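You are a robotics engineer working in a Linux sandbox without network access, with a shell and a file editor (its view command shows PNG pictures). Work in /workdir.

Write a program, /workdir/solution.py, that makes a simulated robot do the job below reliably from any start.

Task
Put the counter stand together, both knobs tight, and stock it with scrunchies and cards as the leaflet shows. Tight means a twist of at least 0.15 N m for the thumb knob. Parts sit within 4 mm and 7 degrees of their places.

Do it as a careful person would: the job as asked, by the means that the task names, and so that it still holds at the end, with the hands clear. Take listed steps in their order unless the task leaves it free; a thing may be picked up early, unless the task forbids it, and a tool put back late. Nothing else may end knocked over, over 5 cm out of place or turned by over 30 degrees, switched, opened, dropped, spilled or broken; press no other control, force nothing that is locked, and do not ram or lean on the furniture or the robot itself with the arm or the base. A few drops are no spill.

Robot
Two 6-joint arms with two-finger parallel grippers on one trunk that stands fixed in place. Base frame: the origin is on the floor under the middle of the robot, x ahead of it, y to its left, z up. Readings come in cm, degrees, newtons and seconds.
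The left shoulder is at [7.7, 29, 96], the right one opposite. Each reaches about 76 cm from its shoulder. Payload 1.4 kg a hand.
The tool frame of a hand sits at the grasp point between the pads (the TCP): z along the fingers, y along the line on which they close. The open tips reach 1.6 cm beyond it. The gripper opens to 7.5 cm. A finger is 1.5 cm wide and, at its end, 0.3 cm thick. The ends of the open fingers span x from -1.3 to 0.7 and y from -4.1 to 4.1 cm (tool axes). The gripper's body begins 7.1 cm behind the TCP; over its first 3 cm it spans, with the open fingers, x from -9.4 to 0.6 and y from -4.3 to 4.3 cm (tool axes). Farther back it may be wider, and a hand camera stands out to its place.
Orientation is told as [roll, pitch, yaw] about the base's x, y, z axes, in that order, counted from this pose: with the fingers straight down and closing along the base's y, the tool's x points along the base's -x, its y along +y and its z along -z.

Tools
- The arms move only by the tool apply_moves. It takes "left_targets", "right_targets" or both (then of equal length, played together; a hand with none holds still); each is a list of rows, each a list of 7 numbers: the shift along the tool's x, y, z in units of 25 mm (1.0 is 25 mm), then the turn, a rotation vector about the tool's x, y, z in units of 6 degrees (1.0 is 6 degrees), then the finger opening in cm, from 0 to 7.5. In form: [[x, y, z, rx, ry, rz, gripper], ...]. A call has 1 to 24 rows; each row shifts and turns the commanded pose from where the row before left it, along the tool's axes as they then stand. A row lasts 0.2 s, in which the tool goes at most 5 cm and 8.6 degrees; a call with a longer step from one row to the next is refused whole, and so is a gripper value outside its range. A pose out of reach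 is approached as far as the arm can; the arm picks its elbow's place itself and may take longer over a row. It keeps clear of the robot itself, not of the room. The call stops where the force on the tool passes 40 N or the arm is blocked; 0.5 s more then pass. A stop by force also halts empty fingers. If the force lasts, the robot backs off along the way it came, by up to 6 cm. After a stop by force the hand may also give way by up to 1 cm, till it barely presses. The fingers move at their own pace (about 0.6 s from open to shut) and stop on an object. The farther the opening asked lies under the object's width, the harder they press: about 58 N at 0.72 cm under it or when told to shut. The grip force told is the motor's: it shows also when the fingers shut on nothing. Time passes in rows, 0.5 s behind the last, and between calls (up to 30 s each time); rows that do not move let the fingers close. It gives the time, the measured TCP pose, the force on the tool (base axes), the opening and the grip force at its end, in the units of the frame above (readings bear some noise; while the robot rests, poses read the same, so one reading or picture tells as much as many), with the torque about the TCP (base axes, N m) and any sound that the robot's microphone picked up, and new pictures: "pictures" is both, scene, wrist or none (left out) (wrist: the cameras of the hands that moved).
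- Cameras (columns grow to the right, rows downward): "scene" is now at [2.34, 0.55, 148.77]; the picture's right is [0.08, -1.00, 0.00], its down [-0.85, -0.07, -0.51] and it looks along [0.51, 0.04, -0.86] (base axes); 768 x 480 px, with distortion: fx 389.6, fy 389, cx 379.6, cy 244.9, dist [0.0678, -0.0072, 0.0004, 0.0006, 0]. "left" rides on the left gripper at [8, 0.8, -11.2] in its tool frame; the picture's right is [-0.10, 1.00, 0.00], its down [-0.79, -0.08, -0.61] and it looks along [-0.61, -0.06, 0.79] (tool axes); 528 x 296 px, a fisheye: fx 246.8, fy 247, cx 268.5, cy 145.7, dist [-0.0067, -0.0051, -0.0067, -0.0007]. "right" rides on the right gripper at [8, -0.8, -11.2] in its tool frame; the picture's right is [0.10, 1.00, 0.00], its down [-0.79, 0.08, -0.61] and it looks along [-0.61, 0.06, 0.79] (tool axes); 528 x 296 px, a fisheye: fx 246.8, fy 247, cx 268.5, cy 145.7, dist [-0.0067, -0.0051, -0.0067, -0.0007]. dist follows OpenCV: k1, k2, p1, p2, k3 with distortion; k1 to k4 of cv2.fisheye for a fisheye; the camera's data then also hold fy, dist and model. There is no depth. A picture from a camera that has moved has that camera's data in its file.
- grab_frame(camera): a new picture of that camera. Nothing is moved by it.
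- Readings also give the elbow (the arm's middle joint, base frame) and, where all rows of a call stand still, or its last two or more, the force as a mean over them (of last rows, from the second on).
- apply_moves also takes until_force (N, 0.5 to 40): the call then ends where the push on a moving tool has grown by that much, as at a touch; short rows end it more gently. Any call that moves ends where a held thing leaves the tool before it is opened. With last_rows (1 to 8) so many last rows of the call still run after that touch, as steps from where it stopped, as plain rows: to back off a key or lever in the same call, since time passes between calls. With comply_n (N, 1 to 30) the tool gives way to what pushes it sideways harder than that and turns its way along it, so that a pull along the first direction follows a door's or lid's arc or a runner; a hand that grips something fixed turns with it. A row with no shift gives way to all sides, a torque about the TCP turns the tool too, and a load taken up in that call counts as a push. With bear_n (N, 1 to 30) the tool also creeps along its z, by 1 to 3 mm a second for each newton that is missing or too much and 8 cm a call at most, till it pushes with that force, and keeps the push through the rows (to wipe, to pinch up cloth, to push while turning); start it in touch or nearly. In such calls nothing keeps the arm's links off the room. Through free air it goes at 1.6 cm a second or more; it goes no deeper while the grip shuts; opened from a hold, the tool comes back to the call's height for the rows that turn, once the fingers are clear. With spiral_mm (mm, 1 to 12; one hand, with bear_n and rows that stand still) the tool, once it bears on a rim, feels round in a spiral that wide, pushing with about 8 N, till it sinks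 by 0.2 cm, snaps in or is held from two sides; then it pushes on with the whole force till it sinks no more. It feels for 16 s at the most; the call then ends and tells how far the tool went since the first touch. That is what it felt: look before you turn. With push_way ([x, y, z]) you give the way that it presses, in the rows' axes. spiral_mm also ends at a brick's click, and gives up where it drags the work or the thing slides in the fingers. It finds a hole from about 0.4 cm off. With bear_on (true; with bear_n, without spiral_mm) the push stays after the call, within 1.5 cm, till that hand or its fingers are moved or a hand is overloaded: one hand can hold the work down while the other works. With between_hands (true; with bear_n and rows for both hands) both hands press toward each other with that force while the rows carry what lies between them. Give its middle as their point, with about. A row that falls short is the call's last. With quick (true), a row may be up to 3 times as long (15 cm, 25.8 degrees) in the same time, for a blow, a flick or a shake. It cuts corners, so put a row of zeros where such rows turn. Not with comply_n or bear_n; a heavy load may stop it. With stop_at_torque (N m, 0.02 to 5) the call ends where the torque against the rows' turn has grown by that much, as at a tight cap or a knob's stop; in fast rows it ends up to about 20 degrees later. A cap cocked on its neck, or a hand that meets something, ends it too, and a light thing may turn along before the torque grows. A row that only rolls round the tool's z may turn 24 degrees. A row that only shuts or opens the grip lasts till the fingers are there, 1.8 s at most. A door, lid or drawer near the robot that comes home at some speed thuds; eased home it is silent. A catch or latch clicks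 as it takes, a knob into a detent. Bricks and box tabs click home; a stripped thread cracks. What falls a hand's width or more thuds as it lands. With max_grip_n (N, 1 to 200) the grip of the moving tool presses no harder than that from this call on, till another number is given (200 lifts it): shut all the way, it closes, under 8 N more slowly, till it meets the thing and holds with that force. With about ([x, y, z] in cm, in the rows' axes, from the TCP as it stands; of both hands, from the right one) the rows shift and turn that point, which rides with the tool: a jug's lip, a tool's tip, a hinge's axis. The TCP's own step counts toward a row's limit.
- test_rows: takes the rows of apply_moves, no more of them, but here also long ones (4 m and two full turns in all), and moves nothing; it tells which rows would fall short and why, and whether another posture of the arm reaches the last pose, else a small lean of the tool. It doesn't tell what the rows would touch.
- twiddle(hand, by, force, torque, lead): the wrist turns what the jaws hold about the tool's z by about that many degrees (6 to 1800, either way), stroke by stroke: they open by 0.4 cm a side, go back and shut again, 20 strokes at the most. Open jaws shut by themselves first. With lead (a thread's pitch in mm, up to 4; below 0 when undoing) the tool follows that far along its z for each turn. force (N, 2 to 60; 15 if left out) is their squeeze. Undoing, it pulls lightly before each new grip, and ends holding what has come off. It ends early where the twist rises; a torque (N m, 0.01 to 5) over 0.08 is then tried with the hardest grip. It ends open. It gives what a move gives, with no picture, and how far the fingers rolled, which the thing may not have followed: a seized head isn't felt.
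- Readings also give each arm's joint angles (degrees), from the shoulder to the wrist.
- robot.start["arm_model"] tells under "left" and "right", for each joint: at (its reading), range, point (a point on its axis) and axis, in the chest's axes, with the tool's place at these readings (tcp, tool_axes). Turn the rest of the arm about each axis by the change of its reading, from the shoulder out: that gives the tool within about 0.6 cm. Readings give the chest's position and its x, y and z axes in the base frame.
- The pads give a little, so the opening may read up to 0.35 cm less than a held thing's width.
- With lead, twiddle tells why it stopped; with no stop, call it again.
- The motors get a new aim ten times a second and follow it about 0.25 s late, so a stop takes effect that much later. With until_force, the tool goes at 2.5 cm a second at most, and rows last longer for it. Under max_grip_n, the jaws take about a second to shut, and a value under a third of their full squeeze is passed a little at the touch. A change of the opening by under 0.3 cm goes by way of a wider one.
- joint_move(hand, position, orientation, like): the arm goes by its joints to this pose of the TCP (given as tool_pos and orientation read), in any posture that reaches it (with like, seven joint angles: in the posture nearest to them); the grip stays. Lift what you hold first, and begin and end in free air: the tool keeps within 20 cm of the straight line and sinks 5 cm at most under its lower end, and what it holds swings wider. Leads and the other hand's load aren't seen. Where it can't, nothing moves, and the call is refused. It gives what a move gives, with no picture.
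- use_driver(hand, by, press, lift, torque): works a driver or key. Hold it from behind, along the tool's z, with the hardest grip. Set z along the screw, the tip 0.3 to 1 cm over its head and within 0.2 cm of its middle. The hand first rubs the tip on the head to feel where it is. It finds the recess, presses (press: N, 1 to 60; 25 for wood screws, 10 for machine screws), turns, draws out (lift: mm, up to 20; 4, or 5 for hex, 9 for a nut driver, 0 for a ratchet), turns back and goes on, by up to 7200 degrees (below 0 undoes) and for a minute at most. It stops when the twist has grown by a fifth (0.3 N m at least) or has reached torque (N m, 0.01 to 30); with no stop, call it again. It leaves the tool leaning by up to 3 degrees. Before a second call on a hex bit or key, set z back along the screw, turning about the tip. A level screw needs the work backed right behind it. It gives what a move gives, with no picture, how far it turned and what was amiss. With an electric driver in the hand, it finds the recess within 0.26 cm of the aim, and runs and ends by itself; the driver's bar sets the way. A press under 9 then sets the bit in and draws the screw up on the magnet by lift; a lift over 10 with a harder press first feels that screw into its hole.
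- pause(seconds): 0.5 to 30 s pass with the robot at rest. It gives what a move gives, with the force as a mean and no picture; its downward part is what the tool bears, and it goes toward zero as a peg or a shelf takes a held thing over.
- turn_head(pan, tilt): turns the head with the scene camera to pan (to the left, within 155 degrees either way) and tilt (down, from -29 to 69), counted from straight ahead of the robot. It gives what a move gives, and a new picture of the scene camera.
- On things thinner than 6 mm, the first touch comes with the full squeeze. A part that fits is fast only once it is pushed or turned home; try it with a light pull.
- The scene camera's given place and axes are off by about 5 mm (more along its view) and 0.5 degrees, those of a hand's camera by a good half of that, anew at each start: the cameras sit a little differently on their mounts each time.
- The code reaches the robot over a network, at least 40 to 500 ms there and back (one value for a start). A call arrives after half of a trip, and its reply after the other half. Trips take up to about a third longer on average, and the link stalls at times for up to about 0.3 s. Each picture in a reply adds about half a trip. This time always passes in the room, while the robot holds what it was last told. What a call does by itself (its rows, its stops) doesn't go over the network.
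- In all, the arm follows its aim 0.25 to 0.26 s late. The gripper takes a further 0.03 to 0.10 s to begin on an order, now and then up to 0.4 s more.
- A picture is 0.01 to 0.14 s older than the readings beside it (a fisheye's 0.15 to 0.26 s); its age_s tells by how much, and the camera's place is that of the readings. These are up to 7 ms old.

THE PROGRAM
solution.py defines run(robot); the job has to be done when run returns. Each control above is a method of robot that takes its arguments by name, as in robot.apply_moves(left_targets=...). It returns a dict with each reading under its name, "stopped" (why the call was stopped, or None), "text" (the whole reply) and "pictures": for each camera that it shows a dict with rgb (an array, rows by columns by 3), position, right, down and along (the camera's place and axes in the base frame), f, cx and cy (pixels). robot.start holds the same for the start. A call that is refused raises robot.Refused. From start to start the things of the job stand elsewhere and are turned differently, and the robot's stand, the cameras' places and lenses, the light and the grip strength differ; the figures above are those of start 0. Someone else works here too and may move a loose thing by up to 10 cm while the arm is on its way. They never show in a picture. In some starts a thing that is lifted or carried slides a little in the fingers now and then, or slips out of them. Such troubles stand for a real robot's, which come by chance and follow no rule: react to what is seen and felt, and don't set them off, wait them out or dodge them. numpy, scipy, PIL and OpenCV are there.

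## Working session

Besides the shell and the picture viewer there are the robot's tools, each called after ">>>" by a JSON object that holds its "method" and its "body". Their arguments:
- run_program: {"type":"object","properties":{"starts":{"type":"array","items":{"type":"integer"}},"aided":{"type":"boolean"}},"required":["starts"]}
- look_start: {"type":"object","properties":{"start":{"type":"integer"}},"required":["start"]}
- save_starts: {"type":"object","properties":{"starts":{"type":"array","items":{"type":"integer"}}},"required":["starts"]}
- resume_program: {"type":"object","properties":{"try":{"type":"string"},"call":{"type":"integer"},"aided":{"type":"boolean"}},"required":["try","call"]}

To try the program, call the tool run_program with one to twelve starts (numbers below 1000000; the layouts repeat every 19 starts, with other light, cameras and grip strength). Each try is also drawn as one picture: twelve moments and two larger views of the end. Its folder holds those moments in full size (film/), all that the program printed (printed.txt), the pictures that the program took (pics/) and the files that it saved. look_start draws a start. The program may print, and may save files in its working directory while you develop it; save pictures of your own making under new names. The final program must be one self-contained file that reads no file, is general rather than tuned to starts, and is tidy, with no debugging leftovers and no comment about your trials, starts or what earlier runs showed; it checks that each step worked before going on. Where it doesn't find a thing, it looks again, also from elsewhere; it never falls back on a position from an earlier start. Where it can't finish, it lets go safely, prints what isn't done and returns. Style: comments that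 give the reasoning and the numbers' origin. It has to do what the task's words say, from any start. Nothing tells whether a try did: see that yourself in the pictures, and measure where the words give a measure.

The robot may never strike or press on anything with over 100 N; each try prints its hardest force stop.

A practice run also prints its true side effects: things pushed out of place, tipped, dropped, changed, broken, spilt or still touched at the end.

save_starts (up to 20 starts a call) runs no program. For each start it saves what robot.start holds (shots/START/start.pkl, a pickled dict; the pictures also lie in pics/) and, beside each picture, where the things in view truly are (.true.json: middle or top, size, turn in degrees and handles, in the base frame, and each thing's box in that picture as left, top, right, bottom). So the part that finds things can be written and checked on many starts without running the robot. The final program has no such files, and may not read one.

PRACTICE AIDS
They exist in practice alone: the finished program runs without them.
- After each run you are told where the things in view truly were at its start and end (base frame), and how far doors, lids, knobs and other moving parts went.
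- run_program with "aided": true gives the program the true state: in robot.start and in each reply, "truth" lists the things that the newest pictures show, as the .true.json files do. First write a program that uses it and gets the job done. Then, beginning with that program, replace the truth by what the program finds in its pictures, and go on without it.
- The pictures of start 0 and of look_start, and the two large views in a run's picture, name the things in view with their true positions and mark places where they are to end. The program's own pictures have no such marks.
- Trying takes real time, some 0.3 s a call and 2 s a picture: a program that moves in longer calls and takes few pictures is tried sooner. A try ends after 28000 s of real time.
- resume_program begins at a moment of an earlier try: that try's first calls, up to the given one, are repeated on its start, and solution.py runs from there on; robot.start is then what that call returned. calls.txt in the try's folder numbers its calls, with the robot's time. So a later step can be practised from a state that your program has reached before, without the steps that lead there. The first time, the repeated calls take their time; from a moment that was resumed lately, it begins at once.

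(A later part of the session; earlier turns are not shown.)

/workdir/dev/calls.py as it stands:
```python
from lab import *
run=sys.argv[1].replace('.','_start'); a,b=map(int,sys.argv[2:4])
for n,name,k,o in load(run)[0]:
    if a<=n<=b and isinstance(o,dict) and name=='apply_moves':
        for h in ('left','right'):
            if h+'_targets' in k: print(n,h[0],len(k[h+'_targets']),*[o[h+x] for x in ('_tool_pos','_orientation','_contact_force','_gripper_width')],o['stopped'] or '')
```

```bash
cd /workdir/dev; cat p70_hands.py p30_parts.py
```

```text
# ---------------------------------------------------------------- taking and putting

class Grip:
    """A way to hold a thing: the tool's pose in the thing's axes, and how much it is disliked."""

    def __init__(self, at, width, opening, cost=0.0, force=200, relay=False):
        self.at, self.width, self.opening, self.cost, self.force = at, width, opening, cost, force
        self.relay = relay  # good only for moving the thing about the table


def pads(point, yaw, tilt, depth, roll=0.0):
    """The tool with the pads' middle line through a point, the tips `depth` cm beyond it."""
    return pose(point) @ tool_axes(yaw, tilt, roll) @ shift(0.15 + 0.25 * min(depth, 1.5), 0, depth - 1.55)


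GRIPS = {
    "post": [Grip(pads((0, 0, 7.3), 0, tilt, 1.3), 1.6, 4.0, abs(tilt - 10) / 60) for tilt in range(-30, 76, 15)]
    + [Grip(pads((0, 0, 7.3), 0, tilt, 0.5), 1.6, 3.6, 1.5) for tilt in (60, 70, 80, 90)],
    "upright": [Grip(pads((0, 0, height), 0, tilt, 0.5), 1.55, 3.6, abs(tilt - 80) / 20 + abs(height - 10) / 3)
                for tilt in (52, 60, 67, 75, 82, 90, 100, 110) for height in (7, 8.5, 10, 11.5, 13)],
    "scrunchie": [Grip(pads((0, 0, 0.7), 0, tilt, 0.25), 5.3, WIDE, abs(tilt - 20) / 40, 15)
                  for tilt in (-15, 0, 10, 20, 28, 35, 40)],
    "knob": [Grip(pads((0, 0, 1.4), 0, tilt, 1.0 - tilt / 60), 2.5, 4.4, abs(tilt - 14) / 3, 30, relay=tilt > 25)
             for tilt in (0, 14, 25, 35, 45)],
    "rail": [Grip(pads((0, y, 1.3), yaw, tilt, 0.85), 2.4, 4.2, abs(y) / 4 + abs(tilt) / 40)
             for y in (-5.2, 0, 5.2) for yaw in (-90, 90) for tilt in (-15, 0, 15, 30)]
    + [Grip(pads((0, 0, 2.4), yaw, tilt, 0.45), 1.2, 2.8, 12, relay=True) for yaw in (-90, 90) for tilt in (0, 25)],  # by its ridge
    "header": [Grip(pads((0, y, 5.0), 90, tilt, 1.0), 0.2, 2.2, abs(y) / 3) for y in (0, -3) for tilt in (25, 32, 40, 48)],
    "card": [Grip(pads((0, 0, 7.3), 0, tilt, 0.8), 4.4, 6.0, abs(tilt - 35) / 10, 20) for tilt in (20, 28, 35, 45, 55)],
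}
for choices in GRIPS.values():  # between close neighbours the fingers open less
    choices += [Grip(grip.at, grip.width, grip.width + 0.8, grip.cost + 4, grip.force, grip.relay) for grip in choices]
SPINS = {"post": 24, "upright": 4, "scrunchie": 24, "knob": 24}


class Hands(Rig):
    def spins(self, thing):
        """The turns about its own axis that leave a thing as it was."""
        count = SPINS.get(thing.kind, 1)
        return np.array([turn(EZ, 360 * i / count) for i in range(count)])

    def costs(self, arm, thing, at, grips, back=3 * EZ):
        """How awkward each grip (rows) is at each spin (columns) of a thing's pose; inf if impossible."""
        tools = np.array([at @ self.spins(thing) @ grip.at for grip in grips])
        joints = arm.joints_for(np.array([tools, pose(back) @ tools]))
        leeway = arm.leeway(joints).min(0)
        gap, brushing = np.zeros(leeway.shape), np.zeros(leeway.shape, bool)
        low = sum((self.all(kind, "loose") for kind in ("upright", "scrunchie", "knob", "rail", "plinth", "rack")), [])
        obstacles, firm = (self.solids([thing, *but]).near(at[None, :3, 3], 45) for but in ((), low))
        for opening in {grip.opening for grip in grips}:
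            able = (leeway > 2) & np.array([[grip.opening == opening] for grip in grips])
            if able.any():
                gap[able] = np.minimum(arm.clearance(joints[0][able], obstacles, opening),
                                       arm.clearance(joints[1][able], obstacles, opening) - 0.3)
                able &= (gap > -0.4) & (gap < 0.1)
            if able.any():  # if need be, a finger may brush a low, loose thing
                brushing[able] = arm.clearance(joints[0][able], firm, opening) > 0.1
        awkward = 6 / np.maximum(leeway, 1) + 0.25 / np.maximum(gap, 0.01) + 0.3 * abs(joints[0, ..., 4:]).sum(-1)
        return np.where((gap > 0.1) | brushing, awkward + [[grip.cost / 2] for grip in grips], np.inf)

    def ways(self, thing, at, back=3 * EZ):
        """The least cost of holding a thing at a pose, for each arm (rows) and grip (columns)."""
        return np.array([self.costs(arm, thing, at, GRIPS[thing.kind], back).min(1) for arm in self.arms])

    def ways_home(self, thing, at, back=3 * EZ):
        return np.where([grip.relay for grip in GRIPS[thing.kind]], np.inf, self.ways(thing, at, back))

    def best_spin(self, arm, at, back=3 * EZ):
        """The cost and the spin at which an arm best brings its load, as it holds it, to a pose."""
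        grip = Grip(inv(arm.load.local), arm.hold.width, min(arm.hold.width + 1.2, WIDE))
        costs = self.costs(arm, arm.load, at, [grip], back)[0]
        return costs.min(), self.spins(arm.load)[costs.argmin()]

    def look(self, arms, *things):
        """Pictures from some hands (None is the head). Tells whether the last thing is there; None if it is hidden."""
        fits = []
        for arm in arms:
            view = self.view(arm)
            self.register(view, things)
            fits.append([self.observe(view, thing) for thing in things][-1])
        return any(fit.good for fit in fits) if max(fit.due for fit in fits) > 5 else None

    def close_in(self, arm, thing, at, opening, back=EZ, right_of_way=True):
        """Brings the open fingers round a thing, to the pose `at` in its axes."""
        arm.travel(pose(4 * back) @ thing.at @ at, opening, right_of_way)
        arm.way_out = 4 * back
        for _ in range(3):
            before = thing.centre
            there = self.look([arm], thing)
            if not there and thing.state == "loose":  # a card seen edge on is there if its rack is
                there = self.look([arm, None], thing.parent or thing)
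                if there is False:
                    raise self.lose(thing.parent or thing, "is not where it was")
            if norm((pose(2 * back) @ thing.at @ at - arm.at)[:3, 3]) < 0.4 and norm(thing.centre - before) < 0.3:
                break
            arm.line(pose(3 * back) @ thing.at @ at)
            arm.home_in(pose(2 * back) @ thing.at @ at, back, within=0.15)
        arm.line(thing.at @ at, 0.6)

    def pick(self, thing, onward):
        """Picks a thing up, in the way that is best together with the costs of its onward way."""
        costs = self.ways(thing, thing.at, 4 * EZ) + onward
        arm, grip = np.unravel_index(costs.argmin(), costs.shape)
        arm, grip = self.arms[arm], GRIPS[thing.kind][grip]
        spin = self.spins(thing)[self.costs(arm, thing, thing.at, [grip], 4 * EZ).argmin()]
        self.close_in(arm, thing, spin @ grip.at, grip.opening)
        # The pads centre and square the thing; what is off in their own plane stays off.
        off = twist_to(thing.at @ spin @ grip.at, arm.at) * (1, 0, 1, 0, 1, 0)
        arm.grip(0, max_grip_n=grip.force)
        if abs(arm.width - grip.width) > 0.4 + 3 * thing.rough:
            arm.grip(grip.opening)
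            arm.line(shift(z=4) @ arm.at)
            raise self.lose(thing, "was missed by the fingers")
        thing.local, thing.state, thing.fallen = inv(moved(grip.at, off)), "held", False
        arm.load, arm.hold = thing, grip
        thing.attach(arm.tool, thing.local, thing.jolt(0.1, 1.5) + spread(0.03, 0.5))
        arm.line(shift(z=3) @ arm.at)
        return arm

    def release(self, arm, base=None, back=3 * EZ):
        """Lets go of the load, on a part of the stand or on the table, and draws the hand back."""
        thing, arm.load = arm.load, None
        thing.state = "home" if base else "loose"
        thing.attach(base, inv(base.at) @ thing.at if base else thing.at, spread(0.15, 1.5))
        arm.grip(min(arm.width + 1.2, WIDE))
        arm.line(pose(back) @ arm.at)

    def spots(self, thing, keep_out=Shape()):
        """Poses on the table where a thing has room all round, those nearest to the arms first."""
        grid = np.array(list(itertools.product(range(24, 70, 2), range(-70, 71, 2), [TABLE + 0.5])))
        reach = np.sort([norm((grid - arm.linkage.base[:3, 3])[:, :2]) for arm in self.arms], 0)
        corners = put(self.plinth.at, self.plinth.shape.corners())
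        behind_the_stand = solid(None, np.r_[corners, corners + 60 * EX])
        obstacles, found = self.solids([thing]) + keep_out + behind_the_stand, []
        lying = shift(*-put(thing.rests[0], thing.middle)[:2]) @ thing.rests[0]
        for yaw in [0] if thing.round else range(-180, 180, 30):
            points = (grid[:, None] + put(turn(EZ, yaw) @ lying, thing.skin) * (1, 1, 0)).reshape(-1, 3)
            room = np.minimum(obstacles.gap(points), 1.5 - self.table.gap(points)).reshape(len(grid), -1).min(1)
            rank = np.where((room > 2.5) & (reach[0] < 62), reach.mean(0) - 5 * np.minimum(room, 5), np.inf)
            for _ in range(50 if thing.round else 8):
                best = rank.argmin()
                if rank[best] < np.inf:
                    found.append((rank[best], shift(*grid[best, :2], TABLE) @ turn(EZ, yaw) @ lying))
                    rank[norm(grid - grid[best]) < (6 if thing.round else 11)] = np.inf
        return [at for _, at in sorted(found, key=lambda pair: pair[0])]

    def prospects(self, thing, spots, onward, handy=True):
        """For each spot, the cost of taking a thing on from there, if need be by way of handier spots."""
        there = np.reshape([self.ways(thing, at, 4 * EZ) for at in spots], (-1, *onward.shape))
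        costs = np.where(handy, (there + onward).min((1, 2)), np.inf)
        for _ in range(2):
            onward = (there + costs[:, None, None] + 10).min(0, initial=np.inf)
            costs = np.minimum(costs, (there + onward).min((1, 2)))
        return costs

    def put_down(self, arm, spots):
        """Sets the load down at the first of some spots that the arm reaches."""
        thing = arm.load
        for at in spots:
            cost, spin = self.best_spin(arm, shift(z=0.3) @ at)
            if cost < np.inf:
                arm.travel(shift(z=3) @ at @ spin @ inv(thing.local))
                thing.loosen(thing.jolt(0.2, 3))
                self.look([arm], thing)
                tool = at @ spin @ inv(thing.local)
                arm.line(tool, 0.5)
                # Far out the height may be a centimetre off, and a knob tips over if it drops that far.
                arm.press([tool] * 7, np.outer((0.5, 1, 1.5, 2, 2.5, 2.5, 2.5), -EZ), led=True)
                dbg('touched', thing, (arm.at - tool)[:3, 3], arm.force)
                arm.press([arm.at] * 2, -0.5 * EZ)
                self.release(arm)
                at = shift(*(thing.centre - put(at, thing.middle))[:2]) @ at
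                thing.attach(None, at, thing.sliding(at, 0.3, 2))
                if self.observe(self.view(arm), thing).match < (0.7 if thing.round else 0.5):
                    self.study(thing)
                return
        raise Trouble(f"no room to put the {thing} down")

    def set_aside(self, thing, spots, prospects):
        """Moves a thing to that one of some spots which is best together with its prospects."""
        here = self.ways(thing, thing.at, 4 * EZ)
        there = [self.ways(thing, at, 4 * EZ) for at in spots]
        costs = np.array([(here + ways).min() for ways in there]) + prospects
        if not np.isfinite(costs).any():
            raise Trouble(f"no way to move the {thing}")
        self.put_down(self.pick(thing, there[costs.argmin()]), [spots[i] for i in costs.argsort()])

    def rake(self, ring):
        """Draws a scrunchie that is too far to grip nearer, with the shut fingertips in its hole."""
        arm = self.nearest(ring)
        out, obstacles = unit((ring.centre - arm.linkage.base[:3, 3]) * (1, 1, 0)), self.solids([ring])
        strokes = [put(turn(EZ, aside), -8 * out) for aside in (0, 20, -20, 40, -40)]
        stroke = max(strokes, key=lambda way: min(obstacles.gap(ring.centre + np.outer((0.5, 1), way)).min(), 5))
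        for short, tilt, roll in itertools.product((0.2, 0.6, 1, 1.5, 2), (40, 46, 52, 58), (90, -90)):
            tool = pose(ring.centre - short * out - 0.4 * EZ) @ tool_axes(heading(out), tilt, roll) @ shift(0.15, 0, -1.55)
            joints = arm.joints_for(np.array([tool, shift(z=4) @ tool, pose(stroke) @ tool]))
            if arm.leeway(joints).min() > 1 and arm.clearance(joints, obstacles, 0).min() > -0.1:
                self.close_in(arm, ring, inv(ring.at) @ tool, 0.3)
                arm.line(pose(stroke) @ arm.at, 0.5)
                arm.line(shift(z=4) @ arm.at)
                ring.attach(None, pose(0.9 * stroke) @ ring.at, ring.jolt(1.5, 1))
                if not self.look([arm], ring):
                    raise self.lose(ring, "did not come along")
                return
        raise Trouble(f"the {ring} is out of reach")

    def fetch(self, things, goal, back):
        """Brings one of some things to `back` short of a goal. Returns the arm and the spin there."""
        for arm in self.arms:
            if arm.load and (arm.load not in things or self.best_spin(arm, goal, back)[0] == np.inf):
                self.put_down(arm, self.spots(arm.load))
        for _ in range(6):
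            for arm in self.arms:
                if arm.load:
                    spin = self.best_spin(arm, goal, back)[1]
                    arm.travel(pose(back) @ goal @ spin @ inv(arm.load.local))
                    return arm, spin
            onward = self.ways_home(things[0], goal, back)
            costs = [(self.ways(thing, thing.at, 4 * EZ) + onward).min() for thing in things]
            if min(costs) < np.inf:
                self.pick(things[np.argmin(costs)], onward)
                continue
            cost, thing = min(((self.ways(thing, thing.at, 4 * EZ).min(), thing) for thing in things), key=lambda pair: pair[0])
            if cost == np.inf and thing.kind == "scrunchie":
                self.rake(thing)
            else:
                spots = self.spots(thing)
                self.set_aside(thing, spots, self.prospects(thing, spots, onward))
        raise Trouble(f"no way to bring the {things[0]} to its place")
# ---------------------------------------------------------------- the kit
# Sizes are measured on pictures of the parts. A part's origin is the middle of its
# underside as it stands in the finished stand, x to the back, y to the left, z up.

TABLE = 74.0
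PLINTH_TOP, SOCKET_DEPTH = 2.6, 1.8
UPRIGHT_LENGTH, STUD_TIP, POST_LENGTH = 14.8, 17.2, 8.8
STUD = STUD_TIP - UPRIGHT_LENGTH
RAIL_TOP, RIDGE_TOP, SLOT_FLOOR = 1.6, 2.7, 1.7
HOOK_TIP, HOOK_HEIGHT = -6.6, 0.8
CARD_HEIGHT, CARD_HOLE, CARD_PLAY = 8.5, 6.45, 0.3  # the play is the hole's radius less the hook's
SQUARE_SOCKET, ROUND_SOCKET = (2.8, 11.5), (-1.8, 17.6)  # those on the left; the right ones mirror them
RAIL_SEAT = shift(SQUARE_SOCKET[0], 0, PLINTH_TOP - SOCKET_DEPTH + UPRIGHT_LENGTH)

# From the leaflet: which hook takes which card, and the scrunchies on the left (1) and
# the right (-1) post from the bottom up.
HOOKS = {"red": 7.8, "orange": 2.6, "green": -2.6, "blue": -7.8}
STACKS = {1: ("purple", "pink", "white"), -1: ("teal", "yellow", "white")}

# The rack that the cards come in; they lean back 3 degrees in their slots.
CARD_SLOTS = [shift(x, y, 0.6) @ turn(EY, 3) for x in (-7.75, -1.15) for y in (-4.2, 4.2)]
HEADER_SLOT = shift(7.55, 0, 0.6) @ turn(EY, 3)
FRONT = turn(EY, -90)  # stands a flat drawing up on a part's front, its x upward


def rectangle(xs, ys, z=0.0):
    return [(xs[0], ys[0], z), (xs[1], ys[0], z), (xs[1], ys[1], z), (xs[0], ys[1], z)]


def plinth_shape(colour):
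    shape = box(colour, (-5.5, 5.5), (-21, 21), (0, PLINTH_TOP))
    for side in (-1, 1):
        shape += mark("dark", ring(1.15, PLINTH_TOP, 4) + (SQUARE_SOCKET[0], side * SQUARE_SOCKET[1], 0))
        shape += mark("dark", ring(0.81, PLINTH_TOP) + (ROUND_SOCKET[0], side * ROUND_SOCKET[1], 0))
    return shape


def upright_shape(colour):
    return (box(colour, (-0.77, 0.77), (-0.77, 0.77), (0, UPRIGHT_LENGTH))
            + turned("any", (0.28, UPRIGHT_LENGTH), (0.28, STUD_TIP)))


def rail_shape(colour):
    shape = box(colour, (-1.19, 1.19), (-13.08, 13.08), (0, RAIL_TOP))
    x, y, _ = shape.pieces[:, 0].T
    bare = (x > -1) | (abs(y[:, None] - list(HOOKS.values())).min(1) > 1.4)  # edges that no label covers
    shape = Shape(shape.pieces[bare], shape.colours[bare], shape.solids)
    shape += box(colour, (-0.6, 0.6), (-7.3, 7.3), (1, RIDGE_TOP))
    for side in (-1, 1):
        shape += mark("dark", ring(0.35, RAIL_TOP, 12) + (0, side * SQUARE_SOCKET[1], 0))
    for label, y in HOOKS.items():
        shape += mark(label, rectangle((-1.25, -0.78), (y - 1.39, y + 1.39), RAIL_TOP))
        shape += mark(label, rectangle((0.2, RAIL_TOP), (y - 1.39, y + 1.39), 1.25)).placed(FRONT)
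        shape += box(None, (HOOK_TIP, -1.2), (y - 0.2, y + 0.2), (HOOK_HEIGHT - 0.2, HOOK_HEIGHT + 0.2))
    return shape


def knob_shape(colour):
    return turned(colour, (1.23, 0.6), (1.23, 1.75), (1.12, 1.9)) + turned(colour, (0.6, 0), (0.6, 0.7))


def card_shape(colour):
    face = mark("any", ring(0.5, 0.1) + (CARD_HOLE, 0, 0)) + mark("any", rectangle((0.3, 5.5), (-1.95, 1.95), 0.1))
    return box(colour, (-0.1, 0.1), (-2.2, 2.2), (0, CARD_HEIGHT)) + face.placed(FRONT)


def rest(tip_over=0, lift=0.0):
    """A way to lie on the table: tipped over backwards by so many degrees."""
    return shift(z=lift) @ turn(EY, tip_over)


# For each kind: its shape from its colour, and its ways to lie.
KINDS = {
    "plinth": (plinth_shape, [rest()]),
    "rack": (lambda colour: box(colour, (-10.38, 10.38), (-7.95, 7.95), (0, 1.8)), [rest()]),
    "rail": (rail_shape, [rest()]),
    "upright": (upright_shape, [rest(90, 0.8)]),
    "post": (lambda colour: turned(colour, (0.79, 0), (0.79, 8.25), (0.5, 8.7)), [rest(), rest(90, 0.8)]),
    "scrunchie": (lambda colour: turned(colour, (2.2, 0), (2.7, 0.45), (2.7, 0.95), (2.2, 1.4)), [rest()]),
    "knob": (knob_shape, [rest(), rest(90, 1.2), rest(50, 0.5)]),
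    "header": (lambda colour: box(colour, (-0.1, 0.1), (-7, 7), (0, 6)), [rest(90, 0.1)]),
    "card": (card_shape, [rest(90, 0.2)]),
}
```

```bash
cd /workdir/dev; cat p50_arm.py
```

```text
# ---------------------------------------------------------------- the arms
# The chain of robot.start["arm_model"], brought to a posture with the upper arm upright
# and the rest level: each joint's place on the link before it, and its axis.
LINKS = (((0, 0, 0), 2), ((2, 0, 0), 1), ((0, 0, 26.4), 1), ((24.5, 0, 6), 1), ((7.4, 0, 0), 2), ((0, 0, 0), 0))
FLANGE = shift(16.63, 0, -4.4) @ turn(EY, 90)
LIMITS = np.array([[-120, -60, -66, -88, -88, -118], [120, 118, 76, 88, 88, 118]]) * DEG
MASSES = ((1, 1.3, (0, 0, 13)), (2, 1.0, (12, 0, 5)), (3, 0.45, (6, 0, 4)), (5, 1.1, (6, 0, -0.3)))  # link, kg, where
FRICTION = np.array([0.25, 0.72, 0.52, 0.42, 0.42, 0.37]) * DEG  # how far each joint trails its command
BACKLASH = np.array([0.16, 0.05, 0.01, 0.04, 0.05, 0.03]) * DEG  # and how far the link trails the reading
DROOP = np.array([0, -0.15, -0.15, 0, 0, 0]) * DEG  # makes up for the weight that the motors leave uncarried
STIFFNESS = np.array([80, 80, 80, 10, 10, 10])  # N m per radian
WIDE = 7.5

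# One finger with its pad in the plane y = 0, fitted to its outline in the hand cameras.
WAIST = [(0.4, 0, -0.37), (0.4, 0.66, -0.37), (-2.07, 0, -0.37), (-2.07, 0.4, -0.37)]
FINGER = [WAIST + [(0.4, 0, 1.55), (0.4, 0.3, 1.55), (-0.7, 0, 1.55), (-0.7, 0.1, 1.55)],
          WAIST + [(0.4, 0.3, -4.07), (0.4, 2.35, -4.07), (-4.55, 0.1, -4.07), (-4.55, 1.5, -4.07)]]
KNUCKLE = [(x, y, z) for x, z in ((0.6, -3.8), (-4.6, -3.8), (0.6, -7.2), (-9.4, -7.2), (-9.4, -5.8)) for y in (0, 2.9)]
FINGERS = {side: sum((solid("black", np.multiply(part, (1, side, 1))) for part in FINGER),
                     solid(None, np.multiply(KNUCKLE, (1, side, 1)))) for side in (-1, 1)}
PALM = (box(None, (-9.4, 0.8), (-4.6, 4.6), (-10, -5.9)) + box(None, (-7.6, -1.2), (-3.2, 3.2), (-20, -10))
        + box(None, (-1, 9.8), (-2, 2), (-13.3, -10.2)))
LIMBS = {1: box(None, (-4.5, 4.5), (-5, 5), (-11, 31)), 2: box(None, (-4, 28), (-4.5, 4.5), (0, 10)),
         3: box(None, (-3.5, 11), (-4.5, 4.5), (-3.5, 9))}
DECK = box(None, (-8, 17.2), (-44, 44), (79.5, 84.6)) + box(None, (-6, 6), (-7, 7), (84, 155))

# The same as balls (x, y, z, radius), to keep the moving arm clear of things.
FINGER_BALLS = np.array([(-0.15, 0.15, 1.15, 0.42), (-0.15, 0.3, 0.2, 0.55), (-1.1, 0.25, 0.1, 0.5),
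                         (-0.4, 0.65, -1.4, 0.8), (-2.1, 0.55, -1.5, 0.7), (-0.7, 1.2, -3.4, 1.2),
                         (-3.1, 1.0, -3.5, 1.1)] + [(x, 1.4, -6, 1.4) for x in (-0.7, -3.2, -5.7, -8.1)])
PALM_BALLS = np.array([(x, y, -8.3, 1.5) for x in (-0.7, -4.4, -8.1) for y in (-3, 0, 3)]
                      + [(-4.4, 0, -11.5, 3.2), (-4.4, 0, -16.6, 3.6), (8.3, -0.6, -11.7, 1.6),
                         (8.3, 0.6, -11.7, 1.6), (5, 0, -11.9, 1.3), (2, 0, -12, 1.3)])
LIMB_BALLS = {2: np.array([(0, 0, 0, 5.5), (8, 0, 6, 4), (16, 0, 6, 4), (24.5, 0, 6, 4.5)]),
              3: np.array([(7.4, 0, 5.5, 3.8), (3.5, 0, 3, 3.5)])}


class Trouble(Exception):
    """A step did not go as planned; whoever catches this looks again and starts it over."""


def tool_axes(yaw, tilt=0.0, roll=0.0):
    """Fingers down, then swung `tilt` away from the camera's side, which faces heading `yaw`."""
    return turn(EZ, yaw) @ turn(EY, 180 - tilt) @ turn(EZ, roll)


def between(start, end, count):
    """Poses along a straight line, without the first."""
    twist = twist_to(start, end)
    return np.array([moved(start, twist * (i + 1) / count) for i in range(count)])


class Linkage:
    """An arm's kinematics and their errors: each joint has an offset and sags under its load."""

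    def __init__(self, belief, sign):
        self.belief, self.base = belief, shift(6, 30 * sign, 96)
        self.lean = self.base @ turn(EY, -0.9) @ inv(self.base)
        self.offsets = Numbers(belief, np.array([0, 0.4, 0, 0.5, 0, 0]) * DEG,
                               np.array([0.75, 0.5, 0.9, 3.2, 1.7, 1.8]) * DEG)
        self.sag = Numbers(belief, np.array([0, 0.04, 0, 0.4, 0.75, 0]) * DEG,
                           np.array([0.01, 0.02, 0.12, 0.2, 0.2, 0.01]) * DEG)
        self.read, self.slack = np.zeros(6), np.zeros(6)

    def frames(self, joints):
        """Poses of the six links and the tool, for one posture or an array of them."""
        out, at = [], self.base
        for (offset, axis), value in zip(LINKS, np.moveaxis(joints, -1, 0)):
            step = np.tile(pose(offset), np.shape(value) + (1, 1))
            a, b = (axis + 1) % 3, (axis + 2) % 3
            step[..., a, a] = step[..., b, b] = np.cos(value)
            step[..., b, a], step[..., a, b] = np.sin(value), -np.sin(value)
            at = at @ step
            out.append(at)
        return out + [at @ FLANGE]

    def solve(self, tools):
        """Joint angles for tool poses, elbow up; NaN where out of reach."""
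        wrist = inv(self.base) @ tools @ inv(FLANGE)
        x, y, z = np.moveaxis(wrist[..., :3, 3], -1, 0)
        swing = np.arctan2(y, x)
        cos, sin = np.cos(swing)[..., None], np.sin(swing)[..., None]
        outward, sideways = cos * wrist[..., 0, :] + sin * wrist[..., 1, :], cos * wrist[..., 1, :] - sin * wrist[..., 0, :]
        pitch = np.arctan2(-wrist[..., 2, 0], outward[..., 0])
        out, up = np.hypot(x, y) - 2 - 7.4 * np.cos(pitch), z + 7.4 * np.sin(pitch)
        upper, fore, span = 26.4, np.hypot(24.5, 6), np.hypot(out, up)
        span = np.where((span > 8) & (span < upper + fore - 0.35), span, np.nan)
        shoulder = np.arctan2(out, up) - np.arccos((upper ** 2 + span ** 2 - fore ** 2) / (2 * upper * span))
        slope = np.arctan2(upper * np.cos(shoulder) - up, out - upper * np.sin(shoulder)) + np.arctan2(6, 24.5)
        return np.stack([swing, shoulder, slope - shoulder, pitch - slope, np.arcsin(np.clip(sideways[..., 0], -1, 1)),
                         np.arctan2(-sideways[..., 2], sideways[..., 1])], -1)

    def loads(self, joints):
        """Gravity's torque on each joint, N m."""
        frames = self.frames(joints)
        out = np.zeros(np.shape(joints))
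        for link, mass, where in MASSES:
            place = frames[link] @ np.r_[where, 1]
            for j in range(1, link + 1):
                lever, axis = place - frames[j][..., 3], frames[j][..., LINKS[j][1]]
                out[..., j] += 0.098 * mass * (lever[..., 0] * axis[..., 1] - lever[..., 1] * axis[..., 0])
        return out

    def error(self, joints):
        return self.offsets.values + self.sag.values * self.loads(joints)

    @property
    def at(self):
        return self.lean @ self.frames(self.read + self.error(self.read) + self.slack)[-1]

    def motion(self, joints):
        """The tool's twist for a unit turn of each joint."""
        frames = self.frames(joints)
        return np.transpose([twist_map(inv(frame) @ frames[-1])[:, 3 + axis] for frame, (_, axis) in zip(frames, LINKS)])

    def rates(self):
        motion = self.motion(self.read + self.error(self.read))
        out = np.zeros((6, len(self.belief.doubt)))
        out[:, self.offsets.slot], out[:, self.sag.slot] = motion, motion * self.loads(self.read)
        return out


class Arm:
    """Moves one hand. Poses are where the fingers truly are; joints are as the motors read them."""

    def __init__(self, rig, side):
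        self.rig, self.side, self.sign = rig, side, 1 if side == "left" else -1
        self.linkage = Linkage(rig.belief, self.sign)
        self.mount = Node(rig.belief, self.linkage, np.eye(4), spread(0.4, 0.4))
        self.tool = Node(rig.belief, self.mount, np.eye(4), self.PLAY)
        self.load, self.hold, self.way_out = None, None, None
        self.note(rig.robot.start)
        self.aim, self.opening = self.reading, WIDE
        self.goal, self.lead, self.trim = self.linkage.read, np.zeros(6), np.zeros(6)
        self.stale = np.inf
        self.bracket = inv(self.reading) @ View(rig.robot.start["pictures"][side]).at
        self.camera = Node(rig.belief, self.tool, self.bracket, spread(0.28, 0.28))

    PLAY = spread(0.07, 0.16)  # what the calibration leaves unexplained from posture to posture

    def note(self, reply):
        """Takes in the readings of a reply."""
        if self.side + "_tool_pos" in reply:
            self.width = reply[self.side + "_gripper_width"]
            self.force = np.array(reply[self.side + "_contact_force"])
            self.torque = np.array(reply[self.side + "_ft_torque"])
            axes = Rotation.from_euler("xyz", reply[self.side + "_orientation"], degrees=True).as_matrix()
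            joints = np.delete(reply[self.side + "_joint angles"], 2) - np.array([0, 0, 90, 0, 90, 0])
            self.read(pose(reply[self.side + "_tool_pos"], axes) @ tool_axes(0),
                      joints * [-self.sign, 1, 1, 1, self.sign, -self.sign] * DEG, 1.0)

    def read(self, reading, joints, trust):
        """Joint angles and the tool's pose are both told rounded; together they are finer."""
        scale = np.repeat([0.1, 1.0], 3)
        rates = scale[:, None] * self.linkage.motion(joints)
        miss = scale * twist_to(self.linkage.frames(joints)[-1], reading)
        joints = joints + np.linalg.solve(rates.T @ rates + trust * np.eye(6), rates.T @ miss)
        keep = np.exp(-abs(joints - self.linkage.read).sum() / (30 * DEG))
        self.reading, self.linkage.read = reading, joints
        self.tool.local = moved(np.eye(4), keep * twist_to(np.eye(4), self.tool.local))
        self.tool.loosen((1 - keep ** 2) * self.PLAY, keep)

    @property
    def at(self):
        return self.tool.at

    def joints_for(self, tools):
        joints = self.linkage.solve(inv(self.linkage.lean) @ tools @ inv(self.mount.local @ self.tool.local))
        return joints - self.linkage.error(joints)

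    def leeway(self, joints):
        """Degrees to the nearest joint limit; negative if out of reach. Straightening the elbow gains little."""
        room = np.minimum((joints - LIMITS[0]) * (1, 1, 0.2, 1, 1, 1) - (0, 0, 0.6 * DEG, 0, 0, 0), LIMITS[1] - joints)
        return np.nan_to_num(room.min(-1) / DEG, nan=-99)

    def fingers(self):
        return sum((FINGERS[side].placed(shift(y=side * self.width / 2)) for side in (-1, 1)), PALM)

    def body(self):
        frames = self.linkage.frames(self.linkage.read)
        return sum((limb.bulk(frames[link]) for link, limb in LIMBS.items()), self.fingers().bulk(self.at))

    def balls(self, joints, opening, load=None):
        """Middles, for each of some postures, and radii of the balls of hand and forearm and a load's points."""
        frames = self.linkage.lean @ self.linkage.frames(joints + self.linkage.error(joints))
        hand = [PALM_BALLS] + [(FINGER_BALLS + (0, opening / 2, 0, 0)) * (1, side, 1, 1) for side in (-1, 1)]
        if load is not None:
            hand.append(np.c_[load, np.zeros(len(load))])
        groups = [(frames[-1] @ self.mount.local, np.concatenate(hand))]
        groups += [(frames[link], balls) for link, balls in LIMB_BALLS.items()]
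        return (np.concatenate([balls[:, :3] @ at[:, :3, :3].transpose(0, 2, 1) + at[:, None, :3, 3]
                                for at, balls in groups], 1), np.concatenate([balls[:, 3] for _, balls in groups]))

    def clearance(self, joints, obstacles, opening, load=None):
        """The least gap to obstacles, the table and the arm's own base, for each of some postures."""
        points, radii = self.balls(joints, opening, load)
        points = points.reshape(-1, 3)
        gaps = np.minimum(obstacles.near(points, 8).gap(points), points[:, 2] - TABLE)
        gaps = np.minimum(gaps, np.maximum(norm(points[:, :2] - self.linkage.base[:2, 3]) - 8, points[:, 2] - 102))
        return (gaps.reshape(len(joints), -1) - radii).min(1)

    def apart(self, joints, others=None):
        """The least gap to the other arm, for each of some postures of this one or of both."""
        other = self.rig.other(self)
        mine, radii = self.balls(joints, WIDE, self.carried())
        its, its_radii = other.balls(other.linkage.read[None] if others is None else others, WIDE, other.carried())
        return (norm(mine[:, :, None] - its[:, None]) - radii[:, None] - its_radii).min((1, 2))

    def rows(self, aims):
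        """Rows for apply_moves that lead through commanded poses."""
        rows = []
        for aim in aims:
            twist = twist_to(self.aim, aim)
            count = int(max(norm(twist[:3]) / 4.8, norm(twist[3:]) / (8.3 * DEG))) + 1
            for step in between(self.aim, aim, count):
                twist, self.aim = twist_to(self.aim, step), step
                rows.append([*(twist[:3] / 2.5).round(5).tolist(), *(twist[3:] / (6 * DEG)).round(5).tolist(),
                             float(self.opening)])
        self.stale += len(rows)
        return rows

    def lose_aim(self):
        """The robot has moved its command itself; the reading is the best guess of it."""
        self.aim, self.stale = self.reading, np.inf
        self.goal, self.lead = self.linkage.read, np.zeros(6)

    def steps(self, commands):
        """Rows for commanded joint angles."""
        joints = self.linkage.read
        for command in commands:
            step = np.clip(joints, command - FRICTION, command + FRICTION) - joints
            joints, self.linkage.slack = joints + step, np.clip(self.linkage.slack - step, -BACKLASH, BACKLASH)
        return self.rows(self.linkage.frames(np.clip(commands, *LIMITS))[-1])

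    def leading(self, postures):
        """Commands for postures, each joint led by the friction that holds it back."""
        commands = []
        for joints in postures:
            self.lead = np.clip(self.lead + 4 * (joints - self.goal), -FRICTION, FRICTION)
            self.goal = joints
            commands.append(joints + self.lead + self.trim)
        return commands + commands[-1:]  # a still row lets the arm catch up

    def play(self, commands, **options):
        return self.rig.move({self: self.steps(commands)}, **options)

    def follow(self, postures, **options):
        return self.play(self.leading(postures), **options)

    def reach(self, tools):
        joints = self.joints_for(tools)
        if self.leeway(joints).min() < -1:
            raise Trouble(f"the {self.side} arm does not reach")
        return joints

    def line(self, target, step=1.0, **options):
        """Moves the tool straight to a pose, `step` cm a row."""
        twist = twist_to(self.at, target)
        count = int(max(norm(twist[:3]), norm(twist[3:]) / (4 * DEG)) / step) + 1
        return self.follow(self.reach(between(self.at, target, count)), **options)

    def home_in(self, target, back=EZ, within=0.1, about=np.zeros(3), tries=3):
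        """Brings a point of the tool exactly to its place, coming from the side `back`.

        The joints stick and then jump by some millimetres, so nudging does not converge.
        The same short run-up, repeated with the last miss taken off, does.
        """
        goal = self.reach(target)
        run_up = self.reach(pose(back) @ target) - goal
        way = np.where(run_up < 0, 1, -1)
        goal = goal + way * BACKLASH
        run_up = -way * (2 * FRICTION + np.maximum(abs(run_up), 0.35 * DEG))
        for _ in range(tries):
            self.goal, self.lead = goal, way * FRICTION
            self.play([goal + self.lead + self.trim + part * run_up for part in (1, 1, 0.55, 0.28, 0.1, 0, 0)])
            miss = put(target, about) - put(self.at, about)
            if norm(np.cross(miss, unit(back))).max() < within and norm(miss).max() < within + 0.15:
                return
            self.trim = np.clip(self.trim + 0.75 * (goal - self.linkage.read), -3.5 * FRICTION, 3.5 * FRICTION)

    def peck(self, target, about, depth, offsets=(0, 0.06, -0.06)):
        """Takes points of the tool straight down through their places. Tells whether they sank in.

        Only the three middle joints move in that, so a stroke strays in their plane alone.
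        It is rehearsed to just above the place, and then made at a few offsets in that plane.
        """
        self.take_aim()
        self.home_in(shift(z=0.8) @ target, within=0.05, about=about, tries=5)
        still, out, shifted = self.goal, np.array([np.cos(self.goal[0]), np.sin(self.goal[0]), 0]), target

        def stroke(offset, end):
            heights = np.r_[1.2, 1.2, np.arange(1.0, end - 0.01, -0.2)]
            postures = self.reach(np.array([pose(offset * out + height * EZ) @ shifted for height in heights]))
            self.follow(np.where([0, 1, 1, 1, 0, 0], postures, still))
            return np.reshape(put(self.at, about) - put(target, about), (-1, 3))

        for _ in range(3):
            miss = stroke(0, 0.2).mean(0) - 0.2 * EZ
            dbg('  rehearsed', miss, miss @ out, np.cross(out, miss)[2])
            shifted = pose(-0.7 * (miss @ out * out + miss[2] * EZ)) @ shifted
            if abs(miss @ out) < 0.05:
                break
        for offset in offsets:
            ends = stroke(offset, -depth)
            dbg('  pecked', offset, ends.ravel())
            if ends[:, 2].max() < -0.45 * depth:
                return True
        return False

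    def press(self, tools, forces, about=np.zeros(3), led=False):
        """Goes through poses, a row each, pushing at a point of the tool with forces in N.

        The joints are springs, so a push is a command beyond the pose. Each joint is wound
        up by its own share; a plain step downward would swing the soft wrist aside.
        """
        postures = self.reach(np.array(tools))
        wind = []
        for joints, tool, force in zip(postures, tools, np.broadcast_to(forces, (len(tools), 3))):
            torques = force @ (twist_map(pose(about, tool[:3, :3].T)) @ self.linkage.motion(joints))[:3] / 100
            wind.append(torques / STIFFNESS)
        if led:
            return self.play(np.add(self.leading(postures)[:-1], wind))
        self.goal, self.lead = postures[-1], np.zeros(6)
        return self.play(postures + DROOP + wind)

    def twist(self):
        """N m against a clockwise turn: the mean of what is told and of how far the last joint is wound up."""
        return (self.torque[2] + STIFFNESS[5] * (self.linkage.solve(self.aim) - self.linkage.read)[5]) / 2

    def grip(self, opening, **options):
        self.opening = opening
        return self.rig.move({self: self.rows([self.aim])}, **options)

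    def take_aim(self):
        """Rows are steps from a command that is never told; a joint move sets it outright.

        The command also creeps by some tenths of a millimetre in a hundred rows.
        """
        if self.stale > 100:
            angles = Rotation.from_matrix((self.reading @ inv(tool_axes(0)))[:3, :3]).as_euler("xyz", degrees=True)
            aim, goal = self.reading, self.linkage.read
            try:
                reply = self.rig.call("joint_move", hand=self.side, position=aim[:3, 3].tolist(), orientation=angles.tolist())
            except self.rig.robot.Refused:
                return
            self.aim, self.goal, self.lead, self.stale = aim, goal, np.zeros(6), np.inf if reply["stopped"] else 0

    def back_out(self):
        """After a step that broke off: both hands let go of fixed things, and this one leaves the way it came in."""
        for arm in self.rig.arms:
            if not arm.load and arm.opening == 0:
                arm.grip(min(arm.width + 1.2, WIDE))
        way, self.way_out = self.way_out, None
        for part in () if way is None else (1, 0.6, 0.3):
            if self.leeway(self.joints_for(pose(part * way) @ self.at)) > 0:
                return self.line(pose(part * way) @ self.at, 0.5)

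    def carried(self):
        return put(self.load.local, self.load.skin) if self.load else None

    def route(self, goal, obstacles):
        """Corner postures of a free way: straight if possible, else arched, else by chance."""
        start, load, opening = self.linkage.read, self.carried(), max(self.width, self.opening)
        ends = self.clearance(np.array([start, goal]), obstacles, opening, load) - 0.15
        tools = self.linkage.frames(np.array([start, goal]))[-1]

        def free(a, b, margin):
            joints = np.linspace(a, b, int(abs(b - a) @ (50, 50, 40, 25, 20, 12) / 2) + 2)
            # Near either end, as much room as there is at that end will do.
            need = np.min([ends[i] + abs(joints - end).sum(1) * 4 for i, end in enumerate((start, goal))], 0)
            return (self.clearance(joints, obstacles, opening, load) >= np.minimum(need, margin)).all()

        if free(start, goal, 1.8):
            return [goal]
        random = np.random.default_rng(1)
        trees = [[start]], [[goal]]
        for attempt in range(800):
            end, margin = attempt % 2, 1.8 - 0.4 * (attempt // 200)
            if attempt % 200 < 80:
                jog = random.normal(size=3) * (attempt % 200 // 8) * (0.6, 0.6, 0) + (0, 0, 3 + attempt % 8 * 2.5)
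                corner, way = self.linkage.solve(pose(jog) @ tools[end]), trees[end][0]
            else:
                way = trees[end][random.integers(len(trees[end]))]
                corner = way[-1] + random.normal(size=6) * 20 * DEG
            corner = np.clip(corner, LIMITS[0] + 3 * DEG, LIMITS[1] - 3 * DEG)
            if np.isnan(corner).any() or not free(way[-1], corner, margin):
                continue
            trees[end].append(way + [corner])
            for other in sorted(trees[1 - end], key=lambda other: len(other) + abs(other[-1] - corner).sum())[:3]:
                if free(corner, other[-1], margin):
                    corners = way + [corner] + other[::-1]
                    return (corners[::-1] if end else corners)[1:]
        raise Trouble(f"no free way for the {self.side} arm")

    def travel(self, target, opening=None, right_of_way=True):
        """Goes to a pose round whatever is in the way."""
        self.opening = self.opening if opening is None else opening
        goal, self.way_out = self.reach(target), None
        if right_of_way and self.apart(np.linspace(self.linkage.read, goal, 9)[1:]).min() < 4:
            self.rig.park(self.rig.other(self))
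        self.take_aim()
        self.trim = 0.4 * self.trim + 0.6 * DROOP
        postures = [self.linkage.read]
        for corner in self.route(goal, self.rig.obstacles(self)):
            fine = np.linspace(postures[-1], corner, 13)
            tools = self.linkage.frames(fine)[-1]
            steps = np.array([twist_to(a, b) for a, b in zip(tools, tools[1:])])
            rows = int(12 * max(norm(steps[:, :3]).max() / 4, norm(steps[:, 3:]).max() / (7.6 * DEG))) + 1
            postures += list(np.linspace(postures[-1], corner, rows + 1)[1:])
        # A half-length last row keeps the arm from overshooting.
        reply = self.follow(postures[1:-1] + [0.25 * postures[-2] + 0.75 * goal, goal])
        if reply["stopped"] or norm(self.at[:3, 3] - target[:3, 3]) > 2.5:
            raise Trouble(f"the {self.side} arm stopped on its way: {reply['stopped']}")
```

```bash
cd /workdir/dev; python3 calls.py 040.45 790 803; ./D 040.45 770 810 200; python3 calls.py 040.53 808 817
```

```text
790 r 2 [50.0, -36.16, 79.22] [-0.9, -28.7, -20.1] [-2.1, 0.1, 0.9] 4.29 
791 r 1 [50.01, -36.12, 79.23] [-0.9, -28.7, -20.2] [-1.3, -0.2, 1.8] 6.01 
792 r 5 [48.62, -35.75, 82.77] [-0.9, -28.6, -20.4] [4.1, -1.6, -0.8] 6.01 
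794 r 22 [60.03, -36.56, 84.28] [-9.4, -47.5, 76.5] [-1.6, 0.7, 1.0] 2.22 
796 r 3 [61.76, -36.54, 85.7] [-9.5, -49.3, 76.7] [-11.0, 4.1, 2.2] 2.19 
797 r 7 [60.0, -36.32, 81.19] [-0.4, -48.7, 69.8] [2.0, -0.6, 0.6] 2.19 
798 r 7 [61.06, -36.94, 81.74] [-5.2, -48.3, 73.2] [-6.5, 3.2, -0.9] 2.24 
799 r 7 [60.96, -36.89, 82.61] [-5.1, -48.2, 73.0] [-10.5, 3.6, -1.2] 2.24 
801 r 6 [61.12, -36.81, 81.95] [-5.2, -48.3, 73.3] [-0.5, 0.6, -3.6] 2.24 stopped in row 6 (right hand): the force on the tool passed its limit at 40 N (the readings are from after the stop); the commanded pose is now the measured one
803 r 14 [29.58, -46.84, 103.44] [-8.3, -25.9, 28.8] [3.1, -3.3, 4.1] 2.24 
[770] felt [0.12 0.12 0.11 0.14 0.12 0.17 0.17 0.29] [ 0.02 0.02 -0.09]
[777] felt [0.11 0.14 0.12 0.17 0.17 0.29 0.29 0.4 ] [-0.08 -0.03 -0.13]
[780] CHECKPOINT header
[789] slid red card [-5.05 0.72] -24.0 [ 0.01 -0.04 0.33] [ 7.9 -2.5 1.9]
[793] rack [-0.08 0.2 -0.02 0.07 0.16 2.02] [([60.1, -35.2, 77.6], [74.6, 80.6], -113.0), ([50.4, -35.9, 78.8], [74.6, 83.1], -113.0), ([47.7, -25.6, 78.8], [74.6, 83.1], -113.0), ([44.4, -33.3, 78.8]
[793] CHECKPOINT presented
[800] TROUBLE the right arm does not reach
[801] > apply_moves stopped in row 6 (right hand): the force on the tool passed its limit at 40 N (the readings are from after the stop); the commanded pose is now the measured one
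[804] CHECKPOINT header
[804] CHECKPOINT presented
808 r 24 [60.21, -25.01, 112.9] [-12.1, -62.7, 55.0] [-12.9, 1.4, -8.4] 2.22 
809 r 18 [64.57, -32.6, 83.98] [1.2, -51.0, 55.0] [9.0, -2.0, -0.7] 2.22 
811 r 2 [65.53, -33.05, 84.53] [2.8, -51.6, 53.5] [-6.4, 1.7, -0.8] 2.22 
812 r 7 [64.91, -33.06, 81.6] [5.9, -50.7, 51.0] [5.8, -1.4, 0.7] 2.22 
813 r 7 [64.73, -33.05, 81.35] [6.5, -50.6, 50.6] [-2.9, 1.4, -0.5] 2.22 
814 r 7 [65.34, -33.19, 83.46] [3.6, -51.6, 52.7] [-5.1, 2.5, 0.0] 2.22 
816 r 4 [65.98, -33.0, 86.92] [0.0, -52.7, 55.6] [-8.1, 1.6, -0.4] 2.22 
```

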